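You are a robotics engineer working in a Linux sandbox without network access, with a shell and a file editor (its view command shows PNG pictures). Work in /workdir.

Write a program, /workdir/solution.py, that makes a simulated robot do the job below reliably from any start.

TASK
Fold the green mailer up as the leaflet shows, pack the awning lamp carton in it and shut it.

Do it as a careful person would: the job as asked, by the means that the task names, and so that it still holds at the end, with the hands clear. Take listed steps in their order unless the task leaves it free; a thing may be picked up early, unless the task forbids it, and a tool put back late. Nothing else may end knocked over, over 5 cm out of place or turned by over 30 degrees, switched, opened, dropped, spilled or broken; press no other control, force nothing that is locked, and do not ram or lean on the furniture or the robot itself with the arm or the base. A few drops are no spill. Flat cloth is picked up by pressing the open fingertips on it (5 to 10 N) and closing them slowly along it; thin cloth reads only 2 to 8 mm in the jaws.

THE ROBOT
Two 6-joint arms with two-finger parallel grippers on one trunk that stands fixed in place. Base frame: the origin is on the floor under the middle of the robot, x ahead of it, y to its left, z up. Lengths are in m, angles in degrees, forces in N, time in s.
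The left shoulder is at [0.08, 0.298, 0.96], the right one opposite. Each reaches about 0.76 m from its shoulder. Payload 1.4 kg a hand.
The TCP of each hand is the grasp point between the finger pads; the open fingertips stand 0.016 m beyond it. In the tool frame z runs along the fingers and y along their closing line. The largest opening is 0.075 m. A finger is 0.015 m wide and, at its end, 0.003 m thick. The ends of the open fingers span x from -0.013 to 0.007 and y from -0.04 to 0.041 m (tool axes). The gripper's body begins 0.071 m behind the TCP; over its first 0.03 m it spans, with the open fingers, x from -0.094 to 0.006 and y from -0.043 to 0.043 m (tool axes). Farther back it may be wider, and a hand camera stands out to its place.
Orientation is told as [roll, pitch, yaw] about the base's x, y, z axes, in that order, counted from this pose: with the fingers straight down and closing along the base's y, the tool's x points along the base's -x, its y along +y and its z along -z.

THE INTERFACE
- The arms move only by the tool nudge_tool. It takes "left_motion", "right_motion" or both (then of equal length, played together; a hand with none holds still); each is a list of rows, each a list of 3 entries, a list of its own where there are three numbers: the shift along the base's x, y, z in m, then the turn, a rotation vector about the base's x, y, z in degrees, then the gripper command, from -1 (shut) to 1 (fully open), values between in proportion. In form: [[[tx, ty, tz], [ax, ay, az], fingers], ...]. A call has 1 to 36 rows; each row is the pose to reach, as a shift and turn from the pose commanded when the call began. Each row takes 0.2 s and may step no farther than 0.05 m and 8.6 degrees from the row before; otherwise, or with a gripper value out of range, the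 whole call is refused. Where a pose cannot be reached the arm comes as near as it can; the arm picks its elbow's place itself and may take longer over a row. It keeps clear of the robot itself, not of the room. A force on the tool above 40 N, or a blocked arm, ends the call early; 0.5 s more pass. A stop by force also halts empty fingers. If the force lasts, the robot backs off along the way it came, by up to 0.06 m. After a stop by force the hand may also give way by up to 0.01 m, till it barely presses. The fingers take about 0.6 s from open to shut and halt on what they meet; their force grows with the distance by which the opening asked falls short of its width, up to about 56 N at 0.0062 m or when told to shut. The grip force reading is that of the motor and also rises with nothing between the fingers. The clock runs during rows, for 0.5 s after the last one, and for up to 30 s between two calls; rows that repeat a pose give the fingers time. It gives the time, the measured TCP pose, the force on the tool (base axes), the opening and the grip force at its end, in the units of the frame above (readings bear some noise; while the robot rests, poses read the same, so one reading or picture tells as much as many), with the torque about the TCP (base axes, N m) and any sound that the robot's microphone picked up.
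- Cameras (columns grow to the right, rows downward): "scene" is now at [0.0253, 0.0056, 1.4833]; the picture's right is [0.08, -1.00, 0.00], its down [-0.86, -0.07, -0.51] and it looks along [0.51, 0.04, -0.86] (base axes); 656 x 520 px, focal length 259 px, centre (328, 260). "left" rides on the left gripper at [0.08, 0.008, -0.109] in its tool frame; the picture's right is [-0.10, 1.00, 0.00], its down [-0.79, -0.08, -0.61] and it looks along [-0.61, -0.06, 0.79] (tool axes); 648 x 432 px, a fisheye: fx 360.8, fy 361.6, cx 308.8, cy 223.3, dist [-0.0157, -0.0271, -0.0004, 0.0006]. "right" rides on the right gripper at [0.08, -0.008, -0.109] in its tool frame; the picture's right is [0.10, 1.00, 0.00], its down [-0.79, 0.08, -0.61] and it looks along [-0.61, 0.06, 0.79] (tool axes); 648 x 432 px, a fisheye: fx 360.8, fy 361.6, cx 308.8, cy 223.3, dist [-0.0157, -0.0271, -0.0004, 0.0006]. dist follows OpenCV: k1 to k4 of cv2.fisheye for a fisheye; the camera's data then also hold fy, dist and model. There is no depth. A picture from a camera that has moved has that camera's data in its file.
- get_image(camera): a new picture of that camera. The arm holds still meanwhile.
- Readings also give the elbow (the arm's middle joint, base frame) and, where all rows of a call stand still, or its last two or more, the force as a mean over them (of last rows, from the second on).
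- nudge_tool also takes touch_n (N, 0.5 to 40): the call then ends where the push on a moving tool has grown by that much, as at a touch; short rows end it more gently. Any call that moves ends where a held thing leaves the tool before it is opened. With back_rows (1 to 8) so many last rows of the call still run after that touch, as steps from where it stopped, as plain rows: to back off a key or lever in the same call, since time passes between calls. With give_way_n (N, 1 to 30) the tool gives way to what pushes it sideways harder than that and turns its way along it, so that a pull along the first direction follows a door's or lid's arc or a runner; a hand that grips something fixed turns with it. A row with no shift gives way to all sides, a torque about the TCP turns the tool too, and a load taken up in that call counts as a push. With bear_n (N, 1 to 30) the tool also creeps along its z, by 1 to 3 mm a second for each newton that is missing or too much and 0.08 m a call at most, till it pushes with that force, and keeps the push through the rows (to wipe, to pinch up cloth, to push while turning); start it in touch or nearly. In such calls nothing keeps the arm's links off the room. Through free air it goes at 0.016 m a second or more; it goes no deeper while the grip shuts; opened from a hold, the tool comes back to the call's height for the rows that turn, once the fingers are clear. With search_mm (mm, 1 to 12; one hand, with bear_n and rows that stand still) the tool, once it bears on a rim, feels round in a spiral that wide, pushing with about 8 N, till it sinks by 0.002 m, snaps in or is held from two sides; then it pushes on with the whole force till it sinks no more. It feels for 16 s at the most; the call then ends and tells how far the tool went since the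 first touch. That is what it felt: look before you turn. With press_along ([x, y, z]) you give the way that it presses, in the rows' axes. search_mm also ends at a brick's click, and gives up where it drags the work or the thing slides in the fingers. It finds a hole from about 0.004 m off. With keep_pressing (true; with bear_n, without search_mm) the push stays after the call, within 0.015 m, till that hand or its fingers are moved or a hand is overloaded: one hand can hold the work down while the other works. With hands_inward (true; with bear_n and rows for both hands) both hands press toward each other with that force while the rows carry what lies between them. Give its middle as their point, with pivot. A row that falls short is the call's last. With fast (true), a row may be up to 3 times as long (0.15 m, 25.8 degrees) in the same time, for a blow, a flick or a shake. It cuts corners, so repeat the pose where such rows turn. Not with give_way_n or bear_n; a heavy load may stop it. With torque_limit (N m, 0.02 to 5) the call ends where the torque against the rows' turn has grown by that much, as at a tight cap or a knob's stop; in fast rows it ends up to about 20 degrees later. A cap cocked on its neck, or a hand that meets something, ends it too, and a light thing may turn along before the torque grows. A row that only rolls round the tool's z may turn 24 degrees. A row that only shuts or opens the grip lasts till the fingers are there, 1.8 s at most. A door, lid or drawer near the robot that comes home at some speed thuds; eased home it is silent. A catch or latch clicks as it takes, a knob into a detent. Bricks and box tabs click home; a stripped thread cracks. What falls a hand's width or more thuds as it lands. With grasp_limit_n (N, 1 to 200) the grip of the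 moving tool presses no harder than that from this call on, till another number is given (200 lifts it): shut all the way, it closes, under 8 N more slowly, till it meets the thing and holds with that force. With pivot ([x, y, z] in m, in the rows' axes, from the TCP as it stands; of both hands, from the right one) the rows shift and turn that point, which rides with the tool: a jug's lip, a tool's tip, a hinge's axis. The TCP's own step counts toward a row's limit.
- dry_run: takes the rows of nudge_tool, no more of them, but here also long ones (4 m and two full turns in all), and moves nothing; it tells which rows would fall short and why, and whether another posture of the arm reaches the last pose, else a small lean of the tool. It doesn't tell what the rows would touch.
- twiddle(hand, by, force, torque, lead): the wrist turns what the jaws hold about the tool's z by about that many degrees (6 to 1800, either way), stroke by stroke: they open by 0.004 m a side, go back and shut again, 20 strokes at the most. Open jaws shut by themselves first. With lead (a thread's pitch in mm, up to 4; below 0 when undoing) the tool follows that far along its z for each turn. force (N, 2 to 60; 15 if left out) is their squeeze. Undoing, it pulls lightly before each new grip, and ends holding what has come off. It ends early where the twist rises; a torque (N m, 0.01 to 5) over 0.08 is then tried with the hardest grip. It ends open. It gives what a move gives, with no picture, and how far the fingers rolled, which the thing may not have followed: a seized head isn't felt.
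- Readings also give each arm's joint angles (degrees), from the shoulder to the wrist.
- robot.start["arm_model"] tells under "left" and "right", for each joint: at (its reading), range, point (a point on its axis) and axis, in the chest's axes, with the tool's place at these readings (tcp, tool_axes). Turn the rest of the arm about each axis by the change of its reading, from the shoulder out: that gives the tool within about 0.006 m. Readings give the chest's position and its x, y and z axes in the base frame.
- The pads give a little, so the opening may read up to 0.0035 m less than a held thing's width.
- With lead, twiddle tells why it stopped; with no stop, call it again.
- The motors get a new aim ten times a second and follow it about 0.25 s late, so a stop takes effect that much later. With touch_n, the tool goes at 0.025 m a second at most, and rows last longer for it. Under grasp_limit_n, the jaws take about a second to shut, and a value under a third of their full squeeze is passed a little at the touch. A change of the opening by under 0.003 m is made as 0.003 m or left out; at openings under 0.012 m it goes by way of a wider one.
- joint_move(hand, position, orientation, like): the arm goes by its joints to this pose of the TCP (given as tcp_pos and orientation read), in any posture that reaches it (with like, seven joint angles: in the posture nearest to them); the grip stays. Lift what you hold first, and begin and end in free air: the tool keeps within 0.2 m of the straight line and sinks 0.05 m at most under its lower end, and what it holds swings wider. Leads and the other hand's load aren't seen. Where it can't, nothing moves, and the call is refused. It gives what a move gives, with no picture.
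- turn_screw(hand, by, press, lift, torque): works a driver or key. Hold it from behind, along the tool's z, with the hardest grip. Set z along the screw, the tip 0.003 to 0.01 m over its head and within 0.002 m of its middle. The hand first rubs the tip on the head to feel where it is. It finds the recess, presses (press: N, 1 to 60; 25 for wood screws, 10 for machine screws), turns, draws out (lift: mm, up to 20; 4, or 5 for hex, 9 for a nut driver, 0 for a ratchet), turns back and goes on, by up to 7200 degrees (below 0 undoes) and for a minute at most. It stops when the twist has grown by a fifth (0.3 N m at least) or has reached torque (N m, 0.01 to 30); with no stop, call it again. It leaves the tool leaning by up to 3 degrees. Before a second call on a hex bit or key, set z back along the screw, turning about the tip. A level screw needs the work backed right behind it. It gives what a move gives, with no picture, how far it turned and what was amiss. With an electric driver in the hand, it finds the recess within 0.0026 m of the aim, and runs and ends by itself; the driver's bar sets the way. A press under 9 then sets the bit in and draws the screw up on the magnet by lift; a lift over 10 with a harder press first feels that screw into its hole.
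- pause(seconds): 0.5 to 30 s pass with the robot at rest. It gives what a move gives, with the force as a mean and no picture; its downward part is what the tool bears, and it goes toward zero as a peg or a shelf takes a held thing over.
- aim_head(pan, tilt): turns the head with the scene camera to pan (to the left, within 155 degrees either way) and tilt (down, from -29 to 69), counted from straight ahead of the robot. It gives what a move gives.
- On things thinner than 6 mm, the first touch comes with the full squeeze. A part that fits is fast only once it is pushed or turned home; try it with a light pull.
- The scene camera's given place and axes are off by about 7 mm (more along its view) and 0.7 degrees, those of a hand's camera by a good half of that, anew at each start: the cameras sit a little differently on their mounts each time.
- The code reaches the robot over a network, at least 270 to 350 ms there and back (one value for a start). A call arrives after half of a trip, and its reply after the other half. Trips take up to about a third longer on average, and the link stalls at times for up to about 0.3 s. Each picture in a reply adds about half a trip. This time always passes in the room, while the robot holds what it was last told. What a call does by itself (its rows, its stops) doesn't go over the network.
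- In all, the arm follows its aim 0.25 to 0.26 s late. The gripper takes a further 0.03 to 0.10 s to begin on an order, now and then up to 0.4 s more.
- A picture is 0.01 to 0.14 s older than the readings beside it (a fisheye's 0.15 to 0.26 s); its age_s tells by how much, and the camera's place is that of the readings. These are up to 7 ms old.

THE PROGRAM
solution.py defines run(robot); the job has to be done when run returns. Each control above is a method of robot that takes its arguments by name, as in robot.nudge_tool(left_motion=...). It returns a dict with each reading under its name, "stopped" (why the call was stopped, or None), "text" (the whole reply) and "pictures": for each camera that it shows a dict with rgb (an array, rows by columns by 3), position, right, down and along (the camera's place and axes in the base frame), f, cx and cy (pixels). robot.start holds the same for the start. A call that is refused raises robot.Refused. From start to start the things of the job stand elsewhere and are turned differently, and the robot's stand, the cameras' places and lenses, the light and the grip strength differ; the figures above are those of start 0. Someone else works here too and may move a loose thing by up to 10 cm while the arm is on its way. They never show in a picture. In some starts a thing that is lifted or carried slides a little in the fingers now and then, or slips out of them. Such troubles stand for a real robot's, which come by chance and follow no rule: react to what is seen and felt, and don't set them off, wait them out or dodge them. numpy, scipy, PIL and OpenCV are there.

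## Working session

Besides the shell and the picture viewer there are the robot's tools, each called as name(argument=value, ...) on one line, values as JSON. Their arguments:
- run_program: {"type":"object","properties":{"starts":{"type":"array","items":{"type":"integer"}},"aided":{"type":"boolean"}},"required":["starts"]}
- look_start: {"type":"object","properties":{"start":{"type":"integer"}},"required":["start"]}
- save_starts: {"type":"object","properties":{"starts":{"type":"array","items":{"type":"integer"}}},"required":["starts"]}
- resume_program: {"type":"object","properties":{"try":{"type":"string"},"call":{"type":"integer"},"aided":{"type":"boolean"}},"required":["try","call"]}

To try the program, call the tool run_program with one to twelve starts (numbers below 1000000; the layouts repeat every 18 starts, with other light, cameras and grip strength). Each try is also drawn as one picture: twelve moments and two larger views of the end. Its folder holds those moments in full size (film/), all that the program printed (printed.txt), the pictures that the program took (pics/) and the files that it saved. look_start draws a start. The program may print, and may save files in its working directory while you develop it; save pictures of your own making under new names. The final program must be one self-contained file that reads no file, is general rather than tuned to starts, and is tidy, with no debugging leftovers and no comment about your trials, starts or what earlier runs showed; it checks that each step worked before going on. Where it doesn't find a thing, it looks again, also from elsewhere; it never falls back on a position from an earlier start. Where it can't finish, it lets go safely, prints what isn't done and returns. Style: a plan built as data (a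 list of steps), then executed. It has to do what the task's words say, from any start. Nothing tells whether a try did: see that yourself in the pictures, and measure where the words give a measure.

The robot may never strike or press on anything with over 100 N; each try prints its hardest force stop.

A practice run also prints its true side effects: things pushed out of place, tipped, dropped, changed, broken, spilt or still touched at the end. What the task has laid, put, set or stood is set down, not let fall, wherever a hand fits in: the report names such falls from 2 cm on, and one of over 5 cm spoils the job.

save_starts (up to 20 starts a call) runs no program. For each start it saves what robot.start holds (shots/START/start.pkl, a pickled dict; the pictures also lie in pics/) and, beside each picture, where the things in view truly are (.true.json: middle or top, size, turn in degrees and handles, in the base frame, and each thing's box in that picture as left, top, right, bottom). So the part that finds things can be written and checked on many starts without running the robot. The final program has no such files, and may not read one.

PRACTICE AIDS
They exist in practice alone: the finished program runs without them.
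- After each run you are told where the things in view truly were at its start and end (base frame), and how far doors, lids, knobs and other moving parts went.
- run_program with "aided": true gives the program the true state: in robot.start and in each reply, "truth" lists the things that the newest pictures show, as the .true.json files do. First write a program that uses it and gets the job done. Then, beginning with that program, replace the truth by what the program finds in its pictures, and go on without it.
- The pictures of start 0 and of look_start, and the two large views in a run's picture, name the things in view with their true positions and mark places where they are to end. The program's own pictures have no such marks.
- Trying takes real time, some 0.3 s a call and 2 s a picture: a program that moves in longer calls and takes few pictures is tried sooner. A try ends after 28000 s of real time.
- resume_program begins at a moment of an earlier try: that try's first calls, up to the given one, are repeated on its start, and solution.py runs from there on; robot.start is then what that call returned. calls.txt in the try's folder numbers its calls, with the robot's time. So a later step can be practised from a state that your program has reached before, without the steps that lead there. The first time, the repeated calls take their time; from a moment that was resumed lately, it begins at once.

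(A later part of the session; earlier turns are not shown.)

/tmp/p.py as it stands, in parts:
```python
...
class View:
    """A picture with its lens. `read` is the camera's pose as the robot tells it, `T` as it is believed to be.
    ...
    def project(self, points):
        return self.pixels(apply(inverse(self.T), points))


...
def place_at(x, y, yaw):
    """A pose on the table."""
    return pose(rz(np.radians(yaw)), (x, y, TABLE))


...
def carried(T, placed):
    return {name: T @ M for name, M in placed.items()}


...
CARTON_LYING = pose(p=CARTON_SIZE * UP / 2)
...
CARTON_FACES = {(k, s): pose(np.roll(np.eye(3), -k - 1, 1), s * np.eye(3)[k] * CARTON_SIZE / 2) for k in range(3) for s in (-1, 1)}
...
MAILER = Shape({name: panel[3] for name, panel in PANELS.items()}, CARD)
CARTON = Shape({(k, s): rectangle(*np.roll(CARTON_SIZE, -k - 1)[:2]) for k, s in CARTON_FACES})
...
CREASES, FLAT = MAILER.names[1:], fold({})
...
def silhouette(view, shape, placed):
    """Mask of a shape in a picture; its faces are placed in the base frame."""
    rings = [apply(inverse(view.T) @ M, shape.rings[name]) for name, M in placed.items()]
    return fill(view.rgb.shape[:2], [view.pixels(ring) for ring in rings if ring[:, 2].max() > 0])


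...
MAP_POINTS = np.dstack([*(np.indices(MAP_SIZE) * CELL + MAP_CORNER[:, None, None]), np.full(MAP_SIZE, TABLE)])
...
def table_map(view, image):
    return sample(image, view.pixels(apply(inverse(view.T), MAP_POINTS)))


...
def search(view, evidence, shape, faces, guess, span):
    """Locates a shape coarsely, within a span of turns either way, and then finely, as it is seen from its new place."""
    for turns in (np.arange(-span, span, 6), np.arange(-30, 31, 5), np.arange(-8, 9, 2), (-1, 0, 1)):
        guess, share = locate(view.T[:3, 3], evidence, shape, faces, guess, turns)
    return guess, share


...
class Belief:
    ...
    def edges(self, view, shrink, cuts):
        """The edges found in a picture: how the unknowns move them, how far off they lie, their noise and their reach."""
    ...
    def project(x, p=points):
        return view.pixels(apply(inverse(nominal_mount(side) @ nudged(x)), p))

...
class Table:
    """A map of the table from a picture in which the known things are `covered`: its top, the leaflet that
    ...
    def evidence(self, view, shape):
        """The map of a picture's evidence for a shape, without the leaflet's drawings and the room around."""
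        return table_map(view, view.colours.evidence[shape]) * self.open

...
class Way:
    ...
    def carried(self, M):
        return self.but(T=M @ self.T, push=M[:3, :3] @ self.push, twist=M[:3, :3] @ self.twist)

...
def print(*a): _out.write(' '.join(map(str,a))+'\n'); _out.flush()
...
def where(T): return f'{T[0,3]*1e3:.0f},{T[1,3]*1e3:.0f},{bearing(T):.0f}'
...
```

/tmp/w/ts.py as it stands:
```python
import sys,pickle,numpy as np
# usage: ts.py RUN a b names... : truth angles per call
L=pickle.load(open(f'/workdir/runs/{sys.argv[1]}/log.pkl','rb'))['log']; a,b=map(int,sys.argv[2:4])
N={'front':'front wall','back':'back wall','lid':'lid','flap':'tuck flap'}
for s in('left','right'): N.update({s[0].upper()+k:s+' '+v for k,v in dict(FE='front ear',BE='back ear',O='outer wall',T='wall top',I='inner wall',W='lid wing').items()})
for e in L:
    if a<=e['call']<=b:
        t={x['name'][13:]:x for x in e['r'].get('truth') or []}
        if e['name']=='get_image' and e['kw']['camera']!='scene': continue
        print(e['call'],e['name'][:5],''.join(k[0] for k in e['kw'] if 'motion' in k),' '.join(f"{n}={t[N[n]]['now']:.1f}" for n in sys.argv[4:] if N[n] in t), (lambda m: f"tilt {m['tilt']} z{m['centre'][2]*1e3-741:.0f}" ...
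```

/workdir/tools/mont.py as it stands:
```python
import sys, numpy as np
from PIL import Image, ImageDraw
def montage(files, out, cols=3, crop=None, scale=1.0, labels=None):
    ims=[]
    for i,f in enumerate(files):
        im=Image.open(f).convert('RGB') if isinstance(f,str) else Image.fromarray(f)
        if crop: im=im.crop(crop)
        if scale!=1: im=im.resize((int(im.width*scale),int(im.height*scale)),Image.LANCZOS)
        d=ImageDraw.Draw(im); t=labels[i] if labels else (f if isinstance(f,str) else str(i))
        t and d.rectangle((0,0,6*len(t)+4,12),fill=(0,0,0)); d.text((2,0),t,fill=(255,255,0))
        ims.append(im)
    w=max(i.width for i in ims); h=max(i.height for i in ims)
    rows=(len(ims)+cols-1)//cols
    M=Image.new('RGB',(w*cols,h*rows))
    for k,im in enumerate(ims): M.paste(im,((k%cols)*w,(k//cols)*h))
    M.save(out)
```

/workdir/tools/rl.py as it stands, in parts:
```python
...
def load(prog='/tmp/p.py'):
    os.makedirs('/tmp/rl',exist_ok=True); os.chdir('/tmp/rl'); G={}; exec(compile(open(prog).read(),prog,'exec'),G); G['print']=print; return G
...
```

```bash
cd /workdir; ls runs/049_start227/pics | head -30; cat src/sight.py; grep -n "" runs/049_start224/log.txt | sed -n '3p;86,150p' | cut -c1-230
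```

```text
000_left.json
000_left.png
000_right.json
000_right.png
000_scene.json
000_scene.png
005_scene.json
005_scene.png
007_scene.json
007_scene.png
009_scene.json
009_scene.png
011_scene.json
011_scene.png
013_scene.json
013_scene.png


class Colours:
    """What each pixel of a picture shows. For each shape: `evidence` for or against it and, where its edges are
    measured, the pixels that are surely `inside` and `outside` and a `tint` that falls across the edge."""

    def __init__(self, rgb):
        r, g, b = cv2.split(cv2.GaussianBlur(rgb.astype(np.float32), (0, 0), 0.7))
        over_red, over_blue = (g - r) / (g + r + 12), (g - b) / (g + b + 12)
        bright = g > 0.72 * np.percentile(g, 98)
        yellow = (over_blue + 1.7 * over_red > 0.11) & (over_red < np.where(bright, 0.02, -0.04)) & (r > 70)
        yellow &= (r < 247) | (over_blue > 0.19)
        olive = (over_red > -0.02) & (over_blue > 0.11) & (over_red <= 0.09) & ~bright & (g > 60)
        green = olive | (over_red > 0.09) & (over_blue > 0.05) & (over_blue > 0.3 * over_red) & (g > 22)
        yellow = ndimage.binary_opening(yellow, np.ones((2, 2)))
        wood = (over_red < -0.025) & (over_blue > 0.07) & (r > 70) & ~yellow
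        label = bright & ~(wood | green | yellow) & ndimage.maximum_filter(yellow, 25)
        clear = wood | (over_red < 0.06) & (g > 100) & ~yellow & ~olive
        green, yellow, wood, label, clear = map(np.float32, (green, yellow, wood, label, clear))
        self.wood, self.light = wood, g
        self.evidence = {MAILER: green - 0.7 * wood - 0.3 * clear, CARTON: yellow + 0.45 * label - 0.5 * (wood + green)}
        self.edges = {MAILER: (green, clear, g - r), CARTON: (yellow + label, wood + green, cv2.GaussianBlur(40 * (yellow + label), (0, 0), 1))}


def fill(size, outlines):
    mask = np.zeros(size, np.uint8)
    for outline in outlines:
        cv2.fillPoly(mask, [np.round(np.clip(outline, -3000, 3000) * 8).astype(np.int32)], 1, shift=3)
    return mask.astype(np.float32)


def silhouette(view, shape, placed):
    """Mask of a shape in a picture; its faces are placed in the base frame."""
    rings = [apply(inverse(view.T) @ M, shape.rings[name]) for name, M in placed.items()]
    return fill(view.rgb.shape[:2], [view.pixels(ring) for ring in rings if ring[:, 2].max() > 0])


CELL, MAP_CORNER, MAP_SIZE = 0.005, vec(-0.1, -1.0), (320, 400)
MAP_POINTS = np.dstack([*(np.indices(MAP_SIZE) * CELL + MAP_CORNER[:, None, None]), np.full(MAP_SIZE, TABLE)])


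def cells(points):
    """Column and row of points in a map of the table."""
    return (points[..., 1::-1] - MAP_CORNER[::-1]) / CELL


def table_map(view, image):
    return sample(image, view.pixels(apply(inverse(view.T), MAP_POINTS)))


def shadow(eye, shape, placed):
    """What a shape hides of the table's map from an eye."""
    rings = [apply(M, shape.rings[name]) - eye for name, M in placed.items()]
    return fill(MAP_SIZE, [cells(eye + ring * (TABLE - eye[2]) / ring[:, 2:]) for ring in rings])


def grown(mask, distance):
    return np.float32(cv2.distanceTransform(np.uint8(mask < 0.5), cv2.DIST_L2, 3) * CELL <= distance)


def locate(eye, evidence, shape, faces, guess, turns):
    """Where a shape fits a map of evidence best, turned from a guess by one of some angles; and the share of it that shows."""
    spectrum, best = np.fft.rfft2(evidence), (-np.inf,)
    for angle in turns:
        T = guess @ pose(rz(np.radians(angle)))
        inside = shadow(eye, shape, carried(T, faces))
        score = np.fft.irfft2(spectrum * np.fft.rfft2(1.5 * inside - 0.5 * grown(inside, 0.015)).conj(), MAP_SIZE)
        shift = np.array(np.unravel_index(score.argmax(), MAP_SIZE))
        if score.max() > best[0]:
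            best = score.max(), T, shift, np.roll(inside, shift, (0, 1))
    _, T, shift, inside = best
    found = (cells(T[:3, 3])[::-1] + shift) % MAP_SIZE * CELL + MAP_CORNER
    return pose(T[:3, :3], (*found, T[2, 3])), np.sum((evidence > 0) * inside) / (inside.sum() + 1)


def search(view, evidence, shape, faces, guess, span):
    """Locates a shape coarsely, within a span of turns either way, and then finely, as it is seen from its new place."""
    for turns in (np.arange(-span, span, 6), np.arange(-30, 31, 5), np.arange(-8, 9, 2), (-1, 0, 1)):
        guess, share = locate(view.T[:3, 3], evidence, shape, faces, guess, turns)
    return guess, share


def rim_points(view, shape, placed, cuts):
    """The points of a shape's rims that lie on its silhouette or, with `cuts`, on a cut edge in plain view.
    Gives their faces, their places, their pixels and the outward direction in the picture."""
    frames = np.array([placed[name] for name in shape.names])[shape.face]
    points = np.einsum("nij,nj->ni", frames[:, :3, :3], shape.points) + frames[:, :3, 3]
    outward, up = np.einsum("nij,nj->ni", frames[:, :3, :3], shape.outward), frames[:, :3, 2]
    sight = view.T[:3, 3] - points
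    facing = np.sum(sight * outward, 1) > 0
    side = np.sign(np.sum(sight * up, 1)) * np.where(facing & ~shape.cut, -1, 1)
    points = points + side[:, None] * up * shape.thickness / 2
    at = view.project(points)
    along = view.project(points + 0.001 * np.cross(outward, up)) - at
    length = np.linalg.norm(along, axis=1)
    normal = along[:, ::-1] * (1, -1) / (length[:, None] + 1e-9)
    normal *= np.sign(np.sum(normal * (view.project(points + 0.001 * outward) - at), 1))[:, None]
    mask = silhouette(view, shape, placed)
    seen = np.all([sample(mask, at + distance * normal) < 0.3 for distance in (2.5, 4.5, 7)], 0)
    if cuts:
        plain = shape.cut & facing & (np.sum(normal * (view.project(points - side[:, None] * up * shape.thickness) - at), 1) > 3)
        for name, M in placed.items():
            eye, local = (apply(inverse(M), p) - (0, 0, shape.thickness / 2) for p in (view.T[:3, 3], points))
            behind = local[:, 2] * np.sign(eye[2]) < -shape.thickness
            plain[behind] &= shape.beside(name, eye + (local[behind] - eye) * eye[2] / (eye[2] - local[behind, 2:])) > 0.002
        seen |= plain
    seen &= (-sight @ view.T[:3, 2] > 0.25 * np.linalg.norm(sight, axis=1)) & (length > 0.1)
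    seen &= np.all((at > 3) & (at < np.array(mask.shape[::-1]) - 4), 1)
    return shape.face[seen], points[seen], at[seen], normal[seen]


def find_edges(images, at, normal, reach):
    """How far along each normal, within its reach, a shape really ends against its background; NaN where that is not seen."""
    steps = np.arange(-np.ceil(reach.max()) - 4, np.ceil(reach.max()) + 4.5)
    inside, outside, tint = (sample(image, at[:, None] + steps[:, None] * normal[:, None]) for image in images)
    fall, share = tint[:, 3:-5] - tint[:, 5:-3], np.abs(steps[4:-4]) / reach[:, None]
    padded = np.pad(fall, ((0, 0), (1, 1)), mode="edge")
    valid = (inside[:, 1:-7] > 0.5) & (outside[:, 6:-2] + outside[:, 7:-1] + outside[:, 8:] > 1.5)
    valid &= (fall >= padded[:, :-2]) & (fall >= padded[:, 2:]) & (fall > 6) & (share <= 1)
    k = np.where(valid, np.minimum(fall, 25) - 12 * share, -1e3).argmax(1)
    a, b, c = (padded[np.arange(len(at)), k + i] for i in range(3))
    offset = steps[4:-4][k] + np.clip(0.5 * (a - c) / np.minimum(a - 2 * b + c, -1e-3), -0.5, 0.5)
    return np.where(valid.any(1), offset, np.nan)


class Canvas:
    """A picture at a coarse scale, on which the mailer's faces are drawn to see how well they explain it:
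    they should cover the green, and their cut edges should lie on edges."""

    def __init__(self, view):
        def coarse(image):
            return cv2.resize(image, None, fx=1 / self.scale, fy=1 / self.scale, interpolation=cv2.INTER_AREA)

        def slope(image):
            return np.hypot(cv2.Sobel(image, -1, 1, 0), cv2.Sobel(image, -1, 0, 1)) / 8

        self.view, self.scale = view, 2 if view.side else 1
        r, g, _ = cv2.split(cv2.GaussianBlur(coarse(np.float32(view.rgb)), (0, 0), 0.6))
        green, near = coarse(view.colours.evidence[MAILER]), np.ones((3, 3))
        within = cv2.erode(cv2.morphologyEx(np.float32(green > 0.4), cv2.MORPH_CLOSE, np.ones((5, 5))), near)
        line = np.clip(np.maximum(slope(np.log(g + 10)) / 0.1, slope((g - r) / (g + r + 12)) / 0.055), 0, 1)
        rim = cv2.dilate(np.float32(green > 0.4), near) * cv2.dilate(np.float32(green < -0.15), near)
        self.for_face, self.for_cut = 0.025 * green, (0.44 * (line - 0.6) * within + 0.15 * rim) / self.scale
        self.rays = np.float32(view.rays((np.dstack(np.indices(green.shape)[::-1]) + 0.5) * self.scale - 0.5))

    def outline(self, name, M):
        """A placed face's outline on the canvas, which of its pieces are cut edges, and its plane."""
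        M = inverse(self.view.T) @ M
        ring = apply(M, MAILER.rings[name])
        pixels = np.clip((self.view.pixels(ring) + 0.5) / self.scale - 0.5, -3000, 3000) if ring[:, 2].max() > 0 else 0 * ring[:, :2] - 9
        return pixels, MAILER.ring_cut[name], np.float32(M[:3, 2] / (M[:3, 2] @ ring[0] + 1e-9))

    def scores(self, placed, moving, turns):
        """How well the mailer explains the picture, for each of some turns of some of its faces."""
        trials = [[self.outline(name, T @ placed[name]) for name in moving] for T in turns]
        pixels, size = np.vstack([outline[0] for trial in trials for outline in trial]), np.array(self.rays.shape[1::-1])
        low, high = np.clip(pixels.min(0) - 2, 0, size - 1).astype(int), np.clip(pixels.max(0) + 3, 1, size).astype(int)
        rays, for_face, for_cut = (image[low[1]:high[1], low[0]:high[0]].copy() for image in (self.rays, self.for_face, self.for_cut))

        def draw(outlines, *layers):
            covered, cut, nearness = (layer.copy() for layer in layers)
            for pixels, is_cut, plane in outlines:
                ring, marks = np.int32(np.round((pixels - low) * 8)), np.zeros(covered.shape, np.uint8)
                covered |= cv2.fillPoly(marks, [ring], 1, shift=3)
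                cv2.polylines(marks, list(np.stack([ring, np.roll(ring, -1, 0)], 1)[is_cut]), False, 2, 2, shift=3)
                near = np.maximum(cv2.transform(rays, plane[None]), 1e-3)
                front = marks * (near * np.float32(0.996 + 0.004 * marks) > nearness)
                cv2.copyTo(near, front, nearness)
                cv2.copyTo(marks >> 1, front, cut)
            return covered, cut, nearness

        blank = np.zeros(for_face.shape, np.uint8)
        still = draw([self.outline(name, M) for name, M in placed.items() if name not in moving], blank, blank, np.float32(blank))
        return np.array([np.vdot(for_face, covered) + np.vdot(for_cut, cut) for covered, cut, _ in (draw(trial, *still) for trial in trials)])
3:      plan left right 1.3 [(0.295, 0.2, -85), (0.41, 0.21, -85)]
86:  let go [149] 296s @283,208,-82 l[-110,94,118]w30 r[60,-30,0]w0 back=33 LBE=78
87:    look 149 l [337,255] box[9,7]-3 carton[-4,1]-0  
88:== let_go r [151] 296s @283,208,-82  
89:== park r [152] 299s @283,208,-82  
90:STAGE 4 draw the blank to the work place
91:== drag l left inner [153] 304s @283,208,-82  
92:    look 154 l [424,156] box[10,7]-3 carton[-4,2]-0  
93:  pinched [158] 313s @295,172,-78 l[-209,18,37]w3 back=30 LT=8 LI=34
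94:    look 159 l [507,195,507,198] box[16,5]-3 carton[1,1]+1 LT:-0/9 LI:44/37 MOVED
95:  dragged [161] 315s @400,197,-80 l[-202,18,40]w2 LI=37
96:    look 162 l [490,221] box[17,6]-3 carton[1,1]+1 LT:-0/8 LI:44/38 
97:  dragged [164] 318s @412,223,-80 l[-202,18,40]w2 back=34
98:    look 165 l [493,218] box[17,6]-3 carton[-2,1]+0 LT:-0/8 LI:44/38 
99:  dragged [167] 320s @410,223,-81 l[-204,18,40]w2 
100:    look 168 l [498,191] box[17,6]-3 carton[-2,1]+0  
101:== flatten l left inner [170] 323s @410,222,-81  LT=1 LI=19
102:STAGE 5 raise the front wall
103:== raise_front r [170] 323s @410,222,-81  
104:    look 172 r [403,137] box[17,6]-3 carton[-2,1]+0  
105:    look 177 l [399,227] box[17,6]-3 carton[-3,2]+0  
106:  rocked 14 [181] 348s @408,230,-85 tilt(14, 24) l[-29,170,49]w0 r[29,-138,48]w0 back=31 LO=5 lid=12 flap=9
107:  under [182] 351s @414,230,-84 tilt(10, 16) l[-27,169,49]w0 r[30,-124,0]w0 
108:  holds [187] 362s @412,231,-84 l[15,28,2]w0 r[31,-122,0]w0 front=9 LO=1 lid=0 flap=2
109:  started [188] 365s @412,231,-84 l[15,28,2]w0 r[32,-116,12]w0 front=16
110:   TEXT 189 stopped in row 4 (right hand): the arm was blocked (hand on something outside)
111:    look 192 r [307,99,383,159,284,104,217,28,224,31] box[17,7]-3 carton[-2,1]+0  
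112:raise the front wall: raise_front has not worked
113:  RECOVER [194] 374s @413,231,-84 l[15,38,121]w0 r[45,-99,134]w0 front=9
114:    look 196  [379] box[17,7]-3 carton[-2,1]+0  
115:  renewed True [199] 386s @413,231,-84 r[69,-109,192]w16 
116:  renewed True [201] 392s @413,231,-84  
117:    look 201 lr [340,341,461,340,338,461] box[18,7]-3 carton[-2,0]+0  
118:== raise_front r [204] 392s @413,231,-84  
119:    look 206 r [423,139] box[18,7]-3 carton[-2,2]+0  
120:    look 211 l [401,208] box[18,7]-3 carton[-3,2]+0  
121:   TEXT 214 left hand SHORT: row 9 (row 9: the arm would meet the other arm; short by 0.008 m and 0.0 degrees)
122:   TEXT 215 left hand SHORT: row 1 (row 1: the arm would meet the other arm; short by 0.021 m and 0.0 degrees)
123:raise_front: the left hand was stopped
124:   TEXT 216 right hand SHORT: row 1 (row 1: the arm would meet the other arm; short by 0.007 m and 0.0 degrees)
125:   TEXT 217 right hand SHORT: row 3 (row 3: the arm would meet the other arm; short by 0.023 m and 0.0 degrees)
126:    look 217 r [394,102] box[18,8]-3 carton[1,1]+1  
127:raise the front wall: raise_front has not worked
128:  RECOVER [219] 416s @415,232,-84 tilt(1, 2) l[-25,163,58]w0 r[11,-142,47]w16 
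129:    look 221  [400] box[18,10]-3 carton[-2,3]+0  
130:  renewed True [224] 427s @417,252,-89 r[62,-153,90]w32 
131:  renewed True [226] 433s @417,252,-89  
132:    look 226 lr [341,329,458] box[18,10]-3 carton[-1,1]+1  
133:== raise_front r [229] 433s @417,252,-89  
134:    look 231 r [425,154] box[18,10]-3 carton[-1,2]+0  
135:    look 236 l [404,181] box[18,10]-3 carton[-1,2]+0  
136:   TEXT 239 left hand SHORT: row 1 (row 1: the arm would meet the other arm; short by 0.005 m and 3.0 degrees)
137:   TEXT 240 left hand SHORT: row 1 (row 1: the arm would meet the other arm; short by 0.013 m and 1.0 degrees)
138:raise_front: the left hand was stopped
139:   TEXT 241 right hand SHORT: row 1 (row 1: the arm would meet the other arm; short by 0.006 m and 1.0 degrees)
140:   TEXT 242 right hand SHORT: row 3 (row 3: the arm would meet the other arm; short by 0.024 m and 1.0 degrees)
141:    look 242 r [397,139] box[18,10]-3 carton[-2,2]+0  
142:raise the front wall: raise_front has not worked
143:  RECOVER [244] 456s @417,252,-89 l[-22,135,92]w0 r[40,-138,47]w16 
144:   TEXT 245 left hand SHORT: row 1 (row 1: the arm would meet the other arm; short by 0.008 m and 2.0 degrees)
145:    look 247  [398] box[18,10]-3 carton[-2,2]+0  
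146:  renewed True [250] 467s @417,252,-89 r[56,-154,88]w32 
147:  renewed True [252] 472s @417,252,-89  
148:    look 252 lr [339,335,403] box[18,10]-3 carton[0,1]+1  
149:Not done: raise the front wall; fold the far front ear in; fold the near front ear in; roll the far side wall in; roll the near side wall in; fold the near wing; fold the tuck flap and the far wing; pack the carton; shut the l
150:END RI=13 RO=0 RW=0 back=31 front=9 LO=0 lid=0 LI=19 LW=0 flap=2 carton [423,245,16] 136 481s
```

View /workdir/runs/049_start227/pics/005_scene.png

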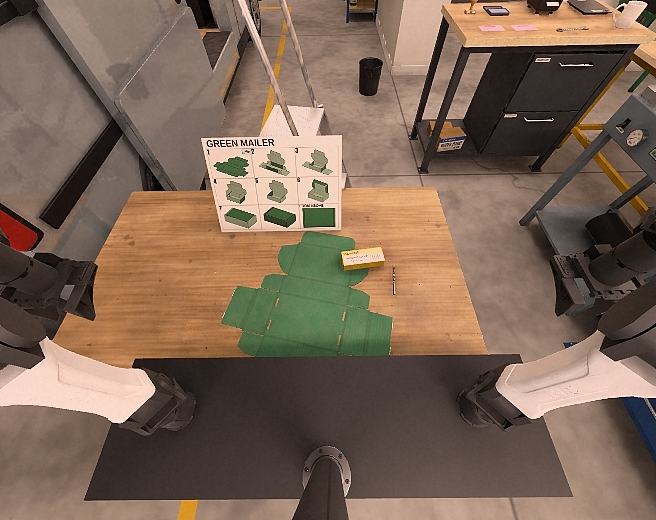

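```bash
cd /workdir; cat > /tmp/w/t_sv.py <<'E'
import sys; sys.path.insert(0,'/workdir/tools')
from rl import *
import json,glob
G=load('/tmp/p.py'); globals().update({k:v for k,v in G.items() if k not in globals()})
ims=[]
for f in sorted(glob.glob(f'/workdir/runs/{sys.argv[1]}/pics/*_scene.png'))[1:6]:
    view=View({**json.load(open(f[:-4]+'.json')),'rgb':cv2.imread(f)[:,:,::-1]})
    mailer,seen=search(view,table_map(view,view.colours.evidence[MAILER]),MAILER,FLAT,place_at(.35,0,-90),180)
    covered=silhouette(view,MAILER,carried(mailer,FLAT)); t=Table(view,covered)
    carton,s2=search(view,t.evidence(view,CARTON),CARTON,CARTON_FACES,place_at(0.55,0,0)@CARTON_LYING,90)
    print(f[-13:],where(mailer),round(seen,2),round(view.colours.wood.mean(),3),where(carton),round(s2,2),'leaflet',where(t.leaflet))
    c=view.colours; im=np.dstack([c.edges[CARTON][0]*255,c.edges[MAILER][0]*255,c.wood*255]).astype(np.uint8)
    if not ims: cv2.imwrite('/workdir/out/m.png',np.hstack([view.rgb[:,:,::-1],im[:,:,::-1]])); ims=[1]
E
python3 /tmp/w/t_sv.py 049_start227
```

```text
005_scene.png 290,60,-102 0.89 0.216 480,-110,-91 0.48 leaflet 620,170,-90
007_scene.png 290,60,-102 0.88 0.273 480,-110,-91 0.52 leaflet 620,165,-88
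009_scene.png 290,60,-102 0.9 0.205 480,-110,-91 0.51 leaflet 625,165,-88
011_scene.png 285,60,-103 0.9 0.266 480,-115,89 0.55 leaflet 620,165,-89
013_scene.png 290,65,-102 0.89 0.188 485,-105,-93 0.51 leaflet 625,170,-88
```

```bash
cd /workdir; python3 - <<'E'
import cv2,numpy as np
m=cv2.imread('out/m.png'); a=m[225:295,320:410]; b=m[225:295,656+320:656+410]
cv2.imwrite('out/m2.png',cv2.resize(np.hstack([a,b]),None,fx=7,fy=7,interpolation=cv2.INTER_NEAREST))
im=cv2.GaussianBlur(cv2.imread('runs/049_start227/pics/005_scene.png')[:,:,::-1].astype(np.float32),(0,0),0.7)
print('p98',np.percentile(im[...,1],98))
for n,(y,x) in dict(label=(259,362),label2=(256,370),top=(251,365),side=(266,362),wood=(250,420),wood2=(300,180),leaf=(145,320)).items():
    r,g,b=im[y,x]; print(n,im[y,x].round(),round((g-r)/(g+r+12),3),round((g-b)/(g+b+12),3))
E
```

```text
p98 211.93445
label [243. 210. 196.] -0.071 0.033
label2 [243. 211. 178.] -0.068 0.082
top [247. 212. 139.] -0.074 0.203
side [146. 107.  31.] -0.147 0.505
wood [207. 148. 104.] -0.163 0.166
wood2 [164. 111.  71.] -0.186 0.207
leaf [244. 211. 194.] -0.071 0.043
```

View /workdir/out/m2.png

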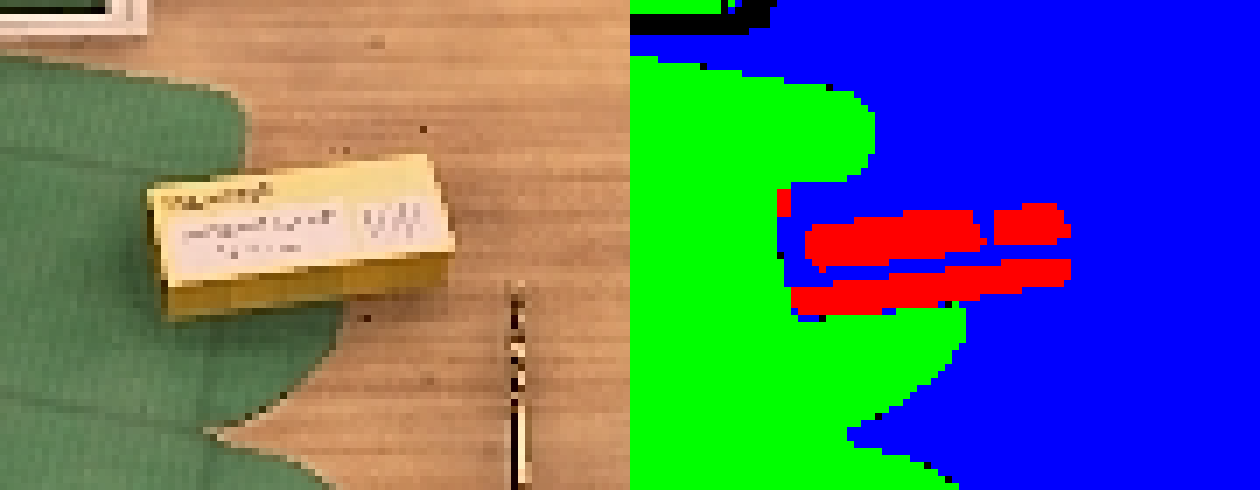

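```bash
cd /workdir; ls shots | wc -l; ls shots/$(ls shots | head -1) shots/$(ls shots | head -1)/pics; cat > /tmp/w/t_col.py <<'E'
import sys; sys.path.insert(0,'/workdir/tools')
from rl import *
import json,glob,re
G=load('/tmp/p.py'); globals().update({k:v for k,v in G.items() if k not in globals()})
rows=[]
for d in sorted(glob.glob('/workdir/runs/04[2-9]_start*')):
    F=sorted(glob.glob(d+'/pics/*_scene.png'))
    if len(F)<2 or not os.path.exists(d+'/log.pkl'): continue
    f=F[1]; view=View({**json.load(open(f[:-4]+'.json')),'rgb':cv2.imread(f)[:,:,::-1]})
    mailer,seen=search(view,table_map(view,view.colours.evidence[MAILER]),MAILER,FLAT,place_at(.35,0,-90),180)
    if seen<0.5: continue
    covered=silhouette(view,MAILER,carried(mailer,FLAT)); t=Table(view,covered)
    carton,s2=search(view,t.evidence(view,CARTON),CARTON,CARTON_FACES,place_at(0.55,0,0)@CARTON_LYING,90)
    r,g,b=cv2.split(cv2.GaussianBlur(view.rgb.astype(np.float32),(0,0),0.7)); o_r,o_b=(g-r)/(g+r+12),(g-b)/(g+b+12); y=o_b+1.7*o_r
    top=cv2.erode(silhouette(view,CARTON,{(2,1):carton@CARTON_FACES[2,1]}),np.ones((3,3)))>0
    w=view.colours.wood>0; pts=MAP_POINTS[(t.inside>0.03)&(t.open>0)&(t.bare>0.03)]; px=view.project(pts).round().astype(int); ok=(px>=0).all(1)&(px[:,0]<656)&(px[:,1]<520); m=np.zeros(w.shape,bool); m[px[ok,1],px[ok,0]]=1
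    m&=cv2.dilate(covered+silhouette(view,CARTON,carried(carton,CARTON_FACES)),np.ones((9,9)))==0; m&=(o_r<-0.02)
    rows.append((np.median(y[w]),f"{d[-3:]} share {s2:.2f} wood all {np.median(y[w]):+.2f} r{np.median(o_r[w]):+.2f} table {np.median(y[m]):+.2f} 99%{np.percentile(y[m],99.5):+.2f} R{np.median(r[m]):.0f}| top 85% {np.percentile(y[top],85):+.2f} 70% {np.percentile(y[top],70):+.2f} R{np.median(r[top]):.0f} G{np.median(g[top]):.0f}"))
rows.sort(); print(len(rows))
for i,(_,s) in enumerate(rows):
    if i<14 or i>len(rows)-7 or i%8==0 or float(s.split()[2])<0.72: print(s)
E
python3 /tmp/w/t_col.py
```

```text
28
shots/0:
pics
start.pkl

shots/0/pics:
000_left.json
000_left.png
000_left.true.json
000_right.json
000_right.png
000_right.true.json
000_scene.json
000_scene.png
000_scene.true.json
85
227 share 0.48 wood all -0.09 r-0.16 table -0.10 99%-0.07 R185| top 85% +0.10 70% +0.01 R239 G204
143 share 0.83 wood all -0.06 r-0.13 table -0.06 99%+0.09 R247| top 85% +0.29 70% +0.23 R253 G251
178 share 0.84 wood all -0.03 r-0.11 table -0.03 99%+0.03 R223| top 85% +0.19 70% +0.16 R253 G249
170 share 0.85 wood all -0.01 r-0.11 table -0.02 99%+0.02 R207| top 85% +0.27 70% +0.22 R248 G243
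t10 share 0.89 wood all -0.01 r-0.09 table -0.01 99%+0.02 R202| top 85% +0.29 70% +0.17 R247 G240
134 share 0.88 wood all -0.01 r-0.11 table -0.01 99%+0.02 R205| top 85% +0.29 70% +0.22 R250 G247
126 share 0.87 wood all -0.01 r-0.10 table -0.01 99%+0.02 R200| top 85% +0.16 70% +0.09 R237 G231
230 share 0.79 wood all -0.01 r-0.10 table -0.01 99%+0.02 R202| top 85% +0.18 70% +0.15 R251 G245
149 share 0.90 wood all -0.01 r-0.11 table -0.01 99%+0.06 R209| top 85% +0.16 70% +0.08 R253 G253
189 share 0.91 wood all -0.01 r-0.11 table -0.01 99%+0.02 R197| top 85% +0.25 70% +0.19 R247 G241
181 share 0.92 wood all -0.01 r-0.10 table -0.01 99%+0.05 R213| top 85% +0.31 70% +0.22 R253 G251
rt3 share 0.95 wood all -0.01 r-0.11 table -0.01 99%+0.02 R192| top 85% +0.30 70% +0.23 R242 G232
185 share 0.86 wood all -0.01 r-0.11 table -0.01 99%+0.02 R191| top 85% +0.19 70% +0.09 R251 G246
127 share 0.92 wood all -0.01 r-0.11 table -0.01 99%+0.02 R201| top 85% +0.31 70% +0.23 R247 G236
165 share 0.91 wood all -0.01 r-0.10 table -0.01 99%+0.10 R241| top 85% +0.29 70% +0.24 R252 G251
172 share 0.90 wood all -0.00 r-0.10 table -0.00 99%+0.10 R239| top 85% +0.31 70% +0.18 R250 G249
157 share 0.93 wood all +0.00 r-0.10 table +0.00 99%+0.03 R201| top 85% +0.30 70% +0.21 R249 G247
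214 share 0.94 wood all +0.00 r-0.10 table +0.00 99%+0.04 R211| top 85% +0.22 70% +0.15 R253 G252
rt0 share 0.92 wood all +0.01 r-0.09 table +0.00 99%+0.04 R197| top 85% +0.16 70% +0.10 R241 G238
202 share 0.95 wood all +0.01 r-0.09 table +0.01 99%+0.06 R215| top 85% +0.24 70% +0.17 R250 G248
164 share 0.94 wood all +0.01 r-0.10 table +0.01 99%+0.04 R209| top 85% +0.27 70% +0.23 R251 G249
146 share 0.98 wood all +0.01 r-0.09 table +0.01 99%+0.04 R203| top 85% +0.28 70% +0.22 R247 G248
209 share 0.80 wood all +0.02 r-0.08 table +0.02 99%+0.04 R179| top 85% +0.12 70% +0.09 R249 G253
229 share 0.93 wood all +0.02 r-0.09 table +0.02 99%+0.05 R170| top 85% +0.31 70% +0.26 R218 G217
154 share 0.91 wood all +0.02 r-0.08 table +0.02 99%+0.05 R176| top 85% +0.26 70% +0.14 R213 G214
207 share 0.92 wood all +0.02 r-0.08 table +0.02 99%+0.05 R200| top 85% +0.25 70% +0.15 R246 G246
t13 share 0.95 wood all +0.02 r-0.07 table +0.02 99%+0.05 R180| top 85% +0.25 70% +0.18 R219 G225
150 share 0.95 wood all +0.03 r-0.08 table +0.03 99%+0.08 R204| top 85% +0.21 70% +0.18 R253 G253
```

save_starts(starts=[1001,1002,1003,1004,1005,1006,1007,1008,1009,1010,1011,1012,1013,1014,1015,1016,1017,1018,1019,1020])

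```text
shots/1001: start.pkl, pics/000_scene.true.json, pics/000_right.true.json, pics/000_left.true.json
shots/1002: start.pkl, pics/000_scene.true.json, pics/000_right.true.json, pics/000_left.true.json
shots/1003: start.pkl, pics/000_scene.true.json, pics/000_right.true.json, pics/000_left.true.json
shots/1004: start.pkl, pics/000_scene.true.json, pics/000_right.true.json, pics/000_left.true.json
shots/1005: start.pkl, pics/000_scene.true.json, pics/000_right.true.json, pics/000_left.true.json
shots/1006: start.pkl, pics/000_scene.true.json, pics/000_right.true.json, pics/000_left.true.json
shots/1007: start.pkl, pics/000_scene.true.json, pics/000_right.true.json, pics/000_left.true.json
shots/1008: start.pkl, pics/000_scene.true.json, pics/000_right.true.json, pics/000_left.true.json
shots/1009: start.pkl, pics/000_scene.true.json, pics/000_right.true.json, pics/000_left.true.json
shots/1010: start.pkl, pics/000_scene.true.json, pics/000_right.true.json, pics/000_left.true.json
shots/1011: start.pkl, pics/000_scene.true.json, pics/000_right.true.json, pics/000_left.true.json
shots/1012: start.pkl, pics/000_scene.true.json, pics/000_right.true.json, pics/000_left.true.json
shots/1013: start.pkl, pics/000_scene.true.json, pics/000_right.true.json, pics/000_left.true.json
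shots/1014: start.pkl, pics/000_scene.true.json, pics/000_right.true.json, pics/000_left.true.json
shots/1015: start.pkl, pics/000_scene.true.json, pics/000_right.true.json, pics/000_left.true.json
shots/1016: start.pkl, pics/000_scene.true.json, pics/000_right.true.json, pics/000_left.true.json
shots/1017: start.pkl, pics/000_scene.true.json, pics/000_right.true.json, pics/000_left.true.json
shots/1018: start.pkl, pics/000_scene.true.json, pics/000_right.true.json, pics/000_left.true.json
shots/1019: start.pkl, pics/000_scene.true.json, pics/000_right.true.json, pics/000_left.true.json
shots/1020: start.pkl, pics/000_scene.true.json, pics/000_right.true.json, pics/000_left.true.json
```

```bash
cd /workdir; cat > /tmp/w/t_wb.py <<'E'
import glob,cv2,numpy as np,os
def wood(f):
    r,g,b=cv2.split(cv2.GaussianBlur(cv2.imread(f)[::2,::2,::-1].astype(np.float32),(0,0),0.7)); o_r,o_b=(g-r)/(g+r+12),(g-b)/(g+b+12)
    m=(o_r<-0.025)&(o_b>0.09)&(o_b<0.3)&(r>110)&(r<245)
    return (np.median(o_r[m]),np.median(o_b[m]),m.mean()) if m.mean()>0.002 else (np.nan,np.nan,m.mean())
np.set_printoptions(precision=3,suppress=True,linewidth=170)
for cam in('scene','left','right'):
    A={d.split('/')[1]:wood(d+f'/pics/000_{cam}.png') for d in glob.glob('shots/*')+glob.glob('runs/04[2-9]_start*') if os.path.exists(d+f'/pics/000_{cam}.png')}
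    V=np.array([v for v in A.values() if v[2]>0.03]); print(cam,len(V),len(A),'\n',np.nanpercentile(V,[0,2,10,50,90,98,100],axis=0).T)
    print([(k[-4:],round(float(v[0]),2),round(float(v[1]),2),round(float(v[2]),2)) for k,v in A.items() if v[2]>0.03 and(v[0]<-0.125 or v[0]>-0.065 or v[1]<0.13 or v[1]>0.21)])
for run in('049_start216','049_start233','043_start143','049_start217'):
  for cam in('scene','left','right'):
    V=np.array([wood(f) for f in sorted(glob.glob(f'runs/{run}/pics/*_{cam}.png'))[::2]]); V=V[V[:,2]>0.03]; print(run,cam,len(V),*np.nanpercentile(V,[0,10,50,90,100],axis=0).T[:2])
E
python3 /tmp/w/t_wb.py
```

```text
scene 133 133 
 [[-0.165 -0.118 -0.109 -0.094 -0.078 -0.07  -0.048]
 [ 0.134  0.136  0.145  0.157  0.173  0.183  0.185]
 [ 0.052  0.073  0.084  0.117  0.149  0.177  0.189]]
[('1010', -0.05, 0.14, 0.07), ('t227', -0.17, 0.18, 0.12), ('t143', -0.15, 0.18, 0.07)]
left 133 133 
 [[-0.133 -0.122 -0.115 -0.1   -0.085 -0.071 -0.063]
 [ 0.14   0.151  0.161  0.173  0.186  0.196  0.2  ]
 [ 0.056  0.076  0.202  0.313  0.348  0.361  0.371]]
[('1009', -0.06, 0.16, 0.06), ('40', -0.13, 0.2, 0.37), ('t233', -0.13, 0.2, 0.29)]
right 132 133 
 [[-0.134 -0.12  -0.103 -0.089 -0.07  -0.053 -0.034]
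 [ 0.129  0.133  0.144  0.163  0.18   0.191  0.201]
 [ 0.077  0.098  0.166  0.243  0.322  0.402  0.429]]
[('13', -0.13, 0.18, 0.11), ('1001', -0.03, 0.13, 0.09), ('t177', -0.06, 0.14, 0.39), ('t218', -0.05, 0.16, 0.19), ('t178', -0.06, 0.16, 0.23), ('t146', -0.13, 0.19, 0.08), ('rt13', -0.13, 0.18, 0.11), ('t199', -0.05, 0.16, 0.25), ('t204', -0.06, 0.14, 0.25), ('t189', -0.06, 0.15, 0.32), ('t145', -0.06, 0.17, 0.33), ('t164', -0.06, 0.15, 0.18), ('t188', -0.07, 0.13, 0.26)]
049_start216 scene 44 [-0.091 -0.09  -0.084 -0.079 -0.078] [0.144 0.147 0.152 0.161 0.164]
049_start216 left 26 [-0.135 -0.132 -0.126 -0.108 -0.102] [0.152 0.155 0.181 0.199 0.209]
049_start216 right 17 [-0.121 -0.121 -0.111 -0.106 -0.095] [0.154 0.156 0.164 0.187 0.191]
049_start233 scene 41 [-0.105 -0.103 -0.099 -0.092 -0.089] [0.154 0.164 0.171 0.179 0.18 ]
049_start233 left 25 [-0.156 -0.155 -0.143 -0.13  -0.108] [0.15  0.177 0.196 0.226 0.233]
049_start233 right 16 [-0.106 -0.105 -0.097 -0.086 -0.083] [0.14  0.152 0.167 0.187 0.192]
043_start143 scene 46 [-0.158 -0.156 -0.154 -0.151 -0.146] [0.176 0.194 0.201 0.208 0.211]
043_start143 left 26 [-0.116 -0.113 -0.105 -0.096 -0.092] [0.142 0.145 0.165 0.186 0.195]
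043_start143 right 20 [-0.107 -0.104 -0.096 -0.088 -0.086] [0.145 0.153 0.164 0.187 0.189]
049_start217 scene 41 [-0.11  -0.109 -0.105 -0.1   -0.097] [0.169 0.173 0.183 0.19  0.196]
049_start217 left 13 [-0.124 -0.122 -0.109 -0.091 -0.075] [0.105 0.132 0.167 0.195 0.196]
049_start217 right 28 [-0.126 -0.125 -0.119 -0.111 -0.104] [0.13  0.143 0.157 0.173 0.183]
```

```bash
cd /workdir; for r in 049_start216 049_start229 049_start220 048_start206 046_start188; do echo $r; grep -A16 "== raise_front" runs/$r/log.txt | grep -v "stage 1[0-9][0-9]\|== stand\|STAGE\|== hold\|pinched" | head -22 | cut -c1-150| head -$([ $r = 049_start216 ] && echo 22 || echo 9); done; python3 /tmp/w/ts.py 049_start224 186 191 front RFE LFE back
```

```text
049_start216
== raise_front r [172] 331s @404,184,-86  
    look 174 r [415,131] box[19,14]-2 carton[-1,2]+1  
    look 179 l [396,222] box[19,13]-2 carton[-1,1]+0  
  rocked 4 [182] 355s @406,184,-86 tilt(12, 14) l[-22,176,46]w0 r[14,-137,47]w0 back=35
  under [183] 358s @409,183,-86 tilt(9, 12) l[-24,174,46]w0 r[15,-113,3]w0 
  holds [188] 369s @409,183,-86 l[10,37,5]w0 r[15,-112,3]w0 back=32
  started [189] 372s @409,183,-86 l[10,37,5]w0 r[12,-60,48]w0 
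  stage 78 short -27 gain 1.0 [190] 373s @409,183,-86 l[11,37,5]w0 r[21,-40,58]w0 
    look 204 r [298,118,373,163,224,38,230,35] box[18,13]-2 carton[-1,-3]-0  
raise the front wall: raise_front has not worked
--
== raise_front r [214] 436s @409,183,-86  
    look 216 r [437,142] box[19,13]-2 carton[-1,-4]-0  
    look 221 l [404,226] box[19,13]-2 carton[-2,-5]-0  
  rocked 3 [224] 458s @411,183,-86 tilt(13, 14) l[-24,176,40]w0 r[46,-133,49]w0 
  under [225] 461s @416,184,-85 tilt(10, 12) l[-20,173,40]w0 r[45,-112,4]w0 
  holds [230] 472s @416,183,-85 l[46,34,4]w0 r[43,-112,4]w0 front=18 back=30
  started [231] 475s @416,183,-85 l[46,34,4]w0 r[44,-96,31]w0 front=42
  stage 78 short -2 gain 1.0 [232] 477s @416,183,-85 l[46,34,4]w0 r[44,-66,50]w0 front=76
    look 246 r [378,220] box[20,13]-2 carton[-1,1]+1 RFE:-14/-21 
049_start229
== raise_front r [169] 330s @423,171,-88  
    look 171 r [428,148] box[5,-6]-1 carton[1,1]+0  
    look 176 l [410,176] box[4,-6]-1 carton[2,1]+0  
  rocked 4 [179] 354s @425,172,-88 tilt(12, 14) l[-41,153,46]w0 r[36,-153,48]w0 
  under [180] 358s @427,171,-88 tilt(8, 10) l[-42,153,48]w0 r[32,-131,4]w0 back=32
  holds [185] 369s @427,171,-88 l[28,13,1]w0 r[32,-131,4]w0 front=18
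  started [186] 371s @427,171,-88 l[29,13,1]w0 r[32,-114,32]w0 front=44
  stage 78 short -3 gain 1.0 [187] 373s @427,171,-88 l[29,13,1]w0 r[31,-84,50]w0 front=76
    look 201 r [355,218] box[5,-6]-0 carton[-1,2]-0 RFE:-14/-22 
049_start220
== raise_front r [168] 327s @428,166,-90  
    look 170 r [409,155] box[-2,-3]+1 carton[-2,0]-0  
    look 175 l [384,138] box[-1,-3]+1 carton[-2,1]-0  
  rocked 5 [178] 350s @430,166,-90 tilt(11, 12) l[-53,156,46]w0 r[5,-147,46]w0 
  under [179] 354s @434,165,-90 tilt(9, 10) l[-54,153,47]w0 r[0,-125,8]w0 
  holds [184] 365s @433,165,-90 l[-8,17,-1]w0 r[-1,-123,8]w0 front=21 back=32
  started [185] 368s @433,165,-90 l[-8,17,-1]w0 r[-1,-108,32]w0 front=44
  stage 78 short 1 gain 1.0 [186] 369s @433,165,-90 l[-8,17,-1]w0 r[-2,-83,48]w0 front=72
048_start206
== raise_front r [170] 329s @407,220,-86  LT=1 LI=25
    look 172 r [430,149] box[16,10]-3 carton[0,-1]-0  
    look 177 l [426,193] box[15,10]-3 carton[0,-2]+0  
  rocked 11 [181] 354s @407,222,-87 tilt(13, 18) l[-26,169,51]w0 r[43,-137,48]w0 lid=10 flap=7
  under [182] 358s @410,224,-88 tilt(10, 12) l[-27,169,50]w0 r[51,-120,0]w0 back=32
  holds [187] 369s @409,224,-88 l[40,31,2]w0 r[51,-119,0]w0 back=37 front=14 lid=0 flap=2
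  started [188] 372s @409,224,-88 l[40,31,1]w0 r[52,-109,18]w0 front=27
  stage 78 short 13 gain 1.0 [189] 374s @409,224,-88 l[40,31,1]w0 r[52,-86,44]w0 front=59
  stage 78 short -7 gain 1.33 [190] 375s @409,224,-88 l[40,31,1]w0 r[53,-66,52]w0 front=78
046_start188
== raise_front r [170] 338s @408,220,-81  LT=1 LI=17
    look 172 r [419,132] box[15,7]-3 carton[-3,1]-0  
    look 177 l [412,215] box[15,7]-3 carton[-4,1]+0  
  rocked [180] 362s @409,223,-82 tilt(8, 12) l[-27,168,54]w0 r[43,-144,46]w0 lid=8 flap=6
  under [181] 365s @414,224,-82 tilt(5, 6) l[-26,168,54]w0 r[49,-124,0]w0 back=31
  holds [186] 376s @414,224,-82 l[43,25,1]w0 r[49,-124,0]w0 front=10 back=34 lid=0 flap=2
  started [187] 379s @414,224,-82 l[43,25,1]w0 r[51,-116,15]w0 front=20
   TEXT 188 stopped in row 4 (right hand): the arm was blocked (hand on something outside)
    look 191 r [324,101,400,143,301,90,300,19,297,97] box[16,7]-3 carton[-3,2]-0  
186 nudge l front=9.4 RFE=0.1 LFE=0.6 back=33.1 tilt 0 z0 lF[1, 2, 23] rF[-6, -4, 7]
187 nudge l front=9.4 RFE=0.1 LFE=0.6 back=33.1 tilt 0 z0 lF[2, 3, 27] rF[-6, -3, 6]
188 nudge r front=16.0 RFE=0.1 LFE=0.6 back=33.1 tilt 0 z0 lF[2, 2, 27] rF[-3, 8, -5]
189 nudge r front=18.8 RFE=0.1 LFE=0.6 back=33.5 tilt 1 z2 lF[1, 0, 5] rF[0, 2, -2]
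190 nudge l front=8.8 RFE=0.1 LFE=0.6 back=32.8 tilt 0 z0 lF[1, 1, 27] rF[0, 2, 0]
191 nudge r front=8.8 RFE=0.1 LFE=0.6 back=32.8 tilt 0 z0 lF[0, 1, 26] rF[-1, -1, -2]
```

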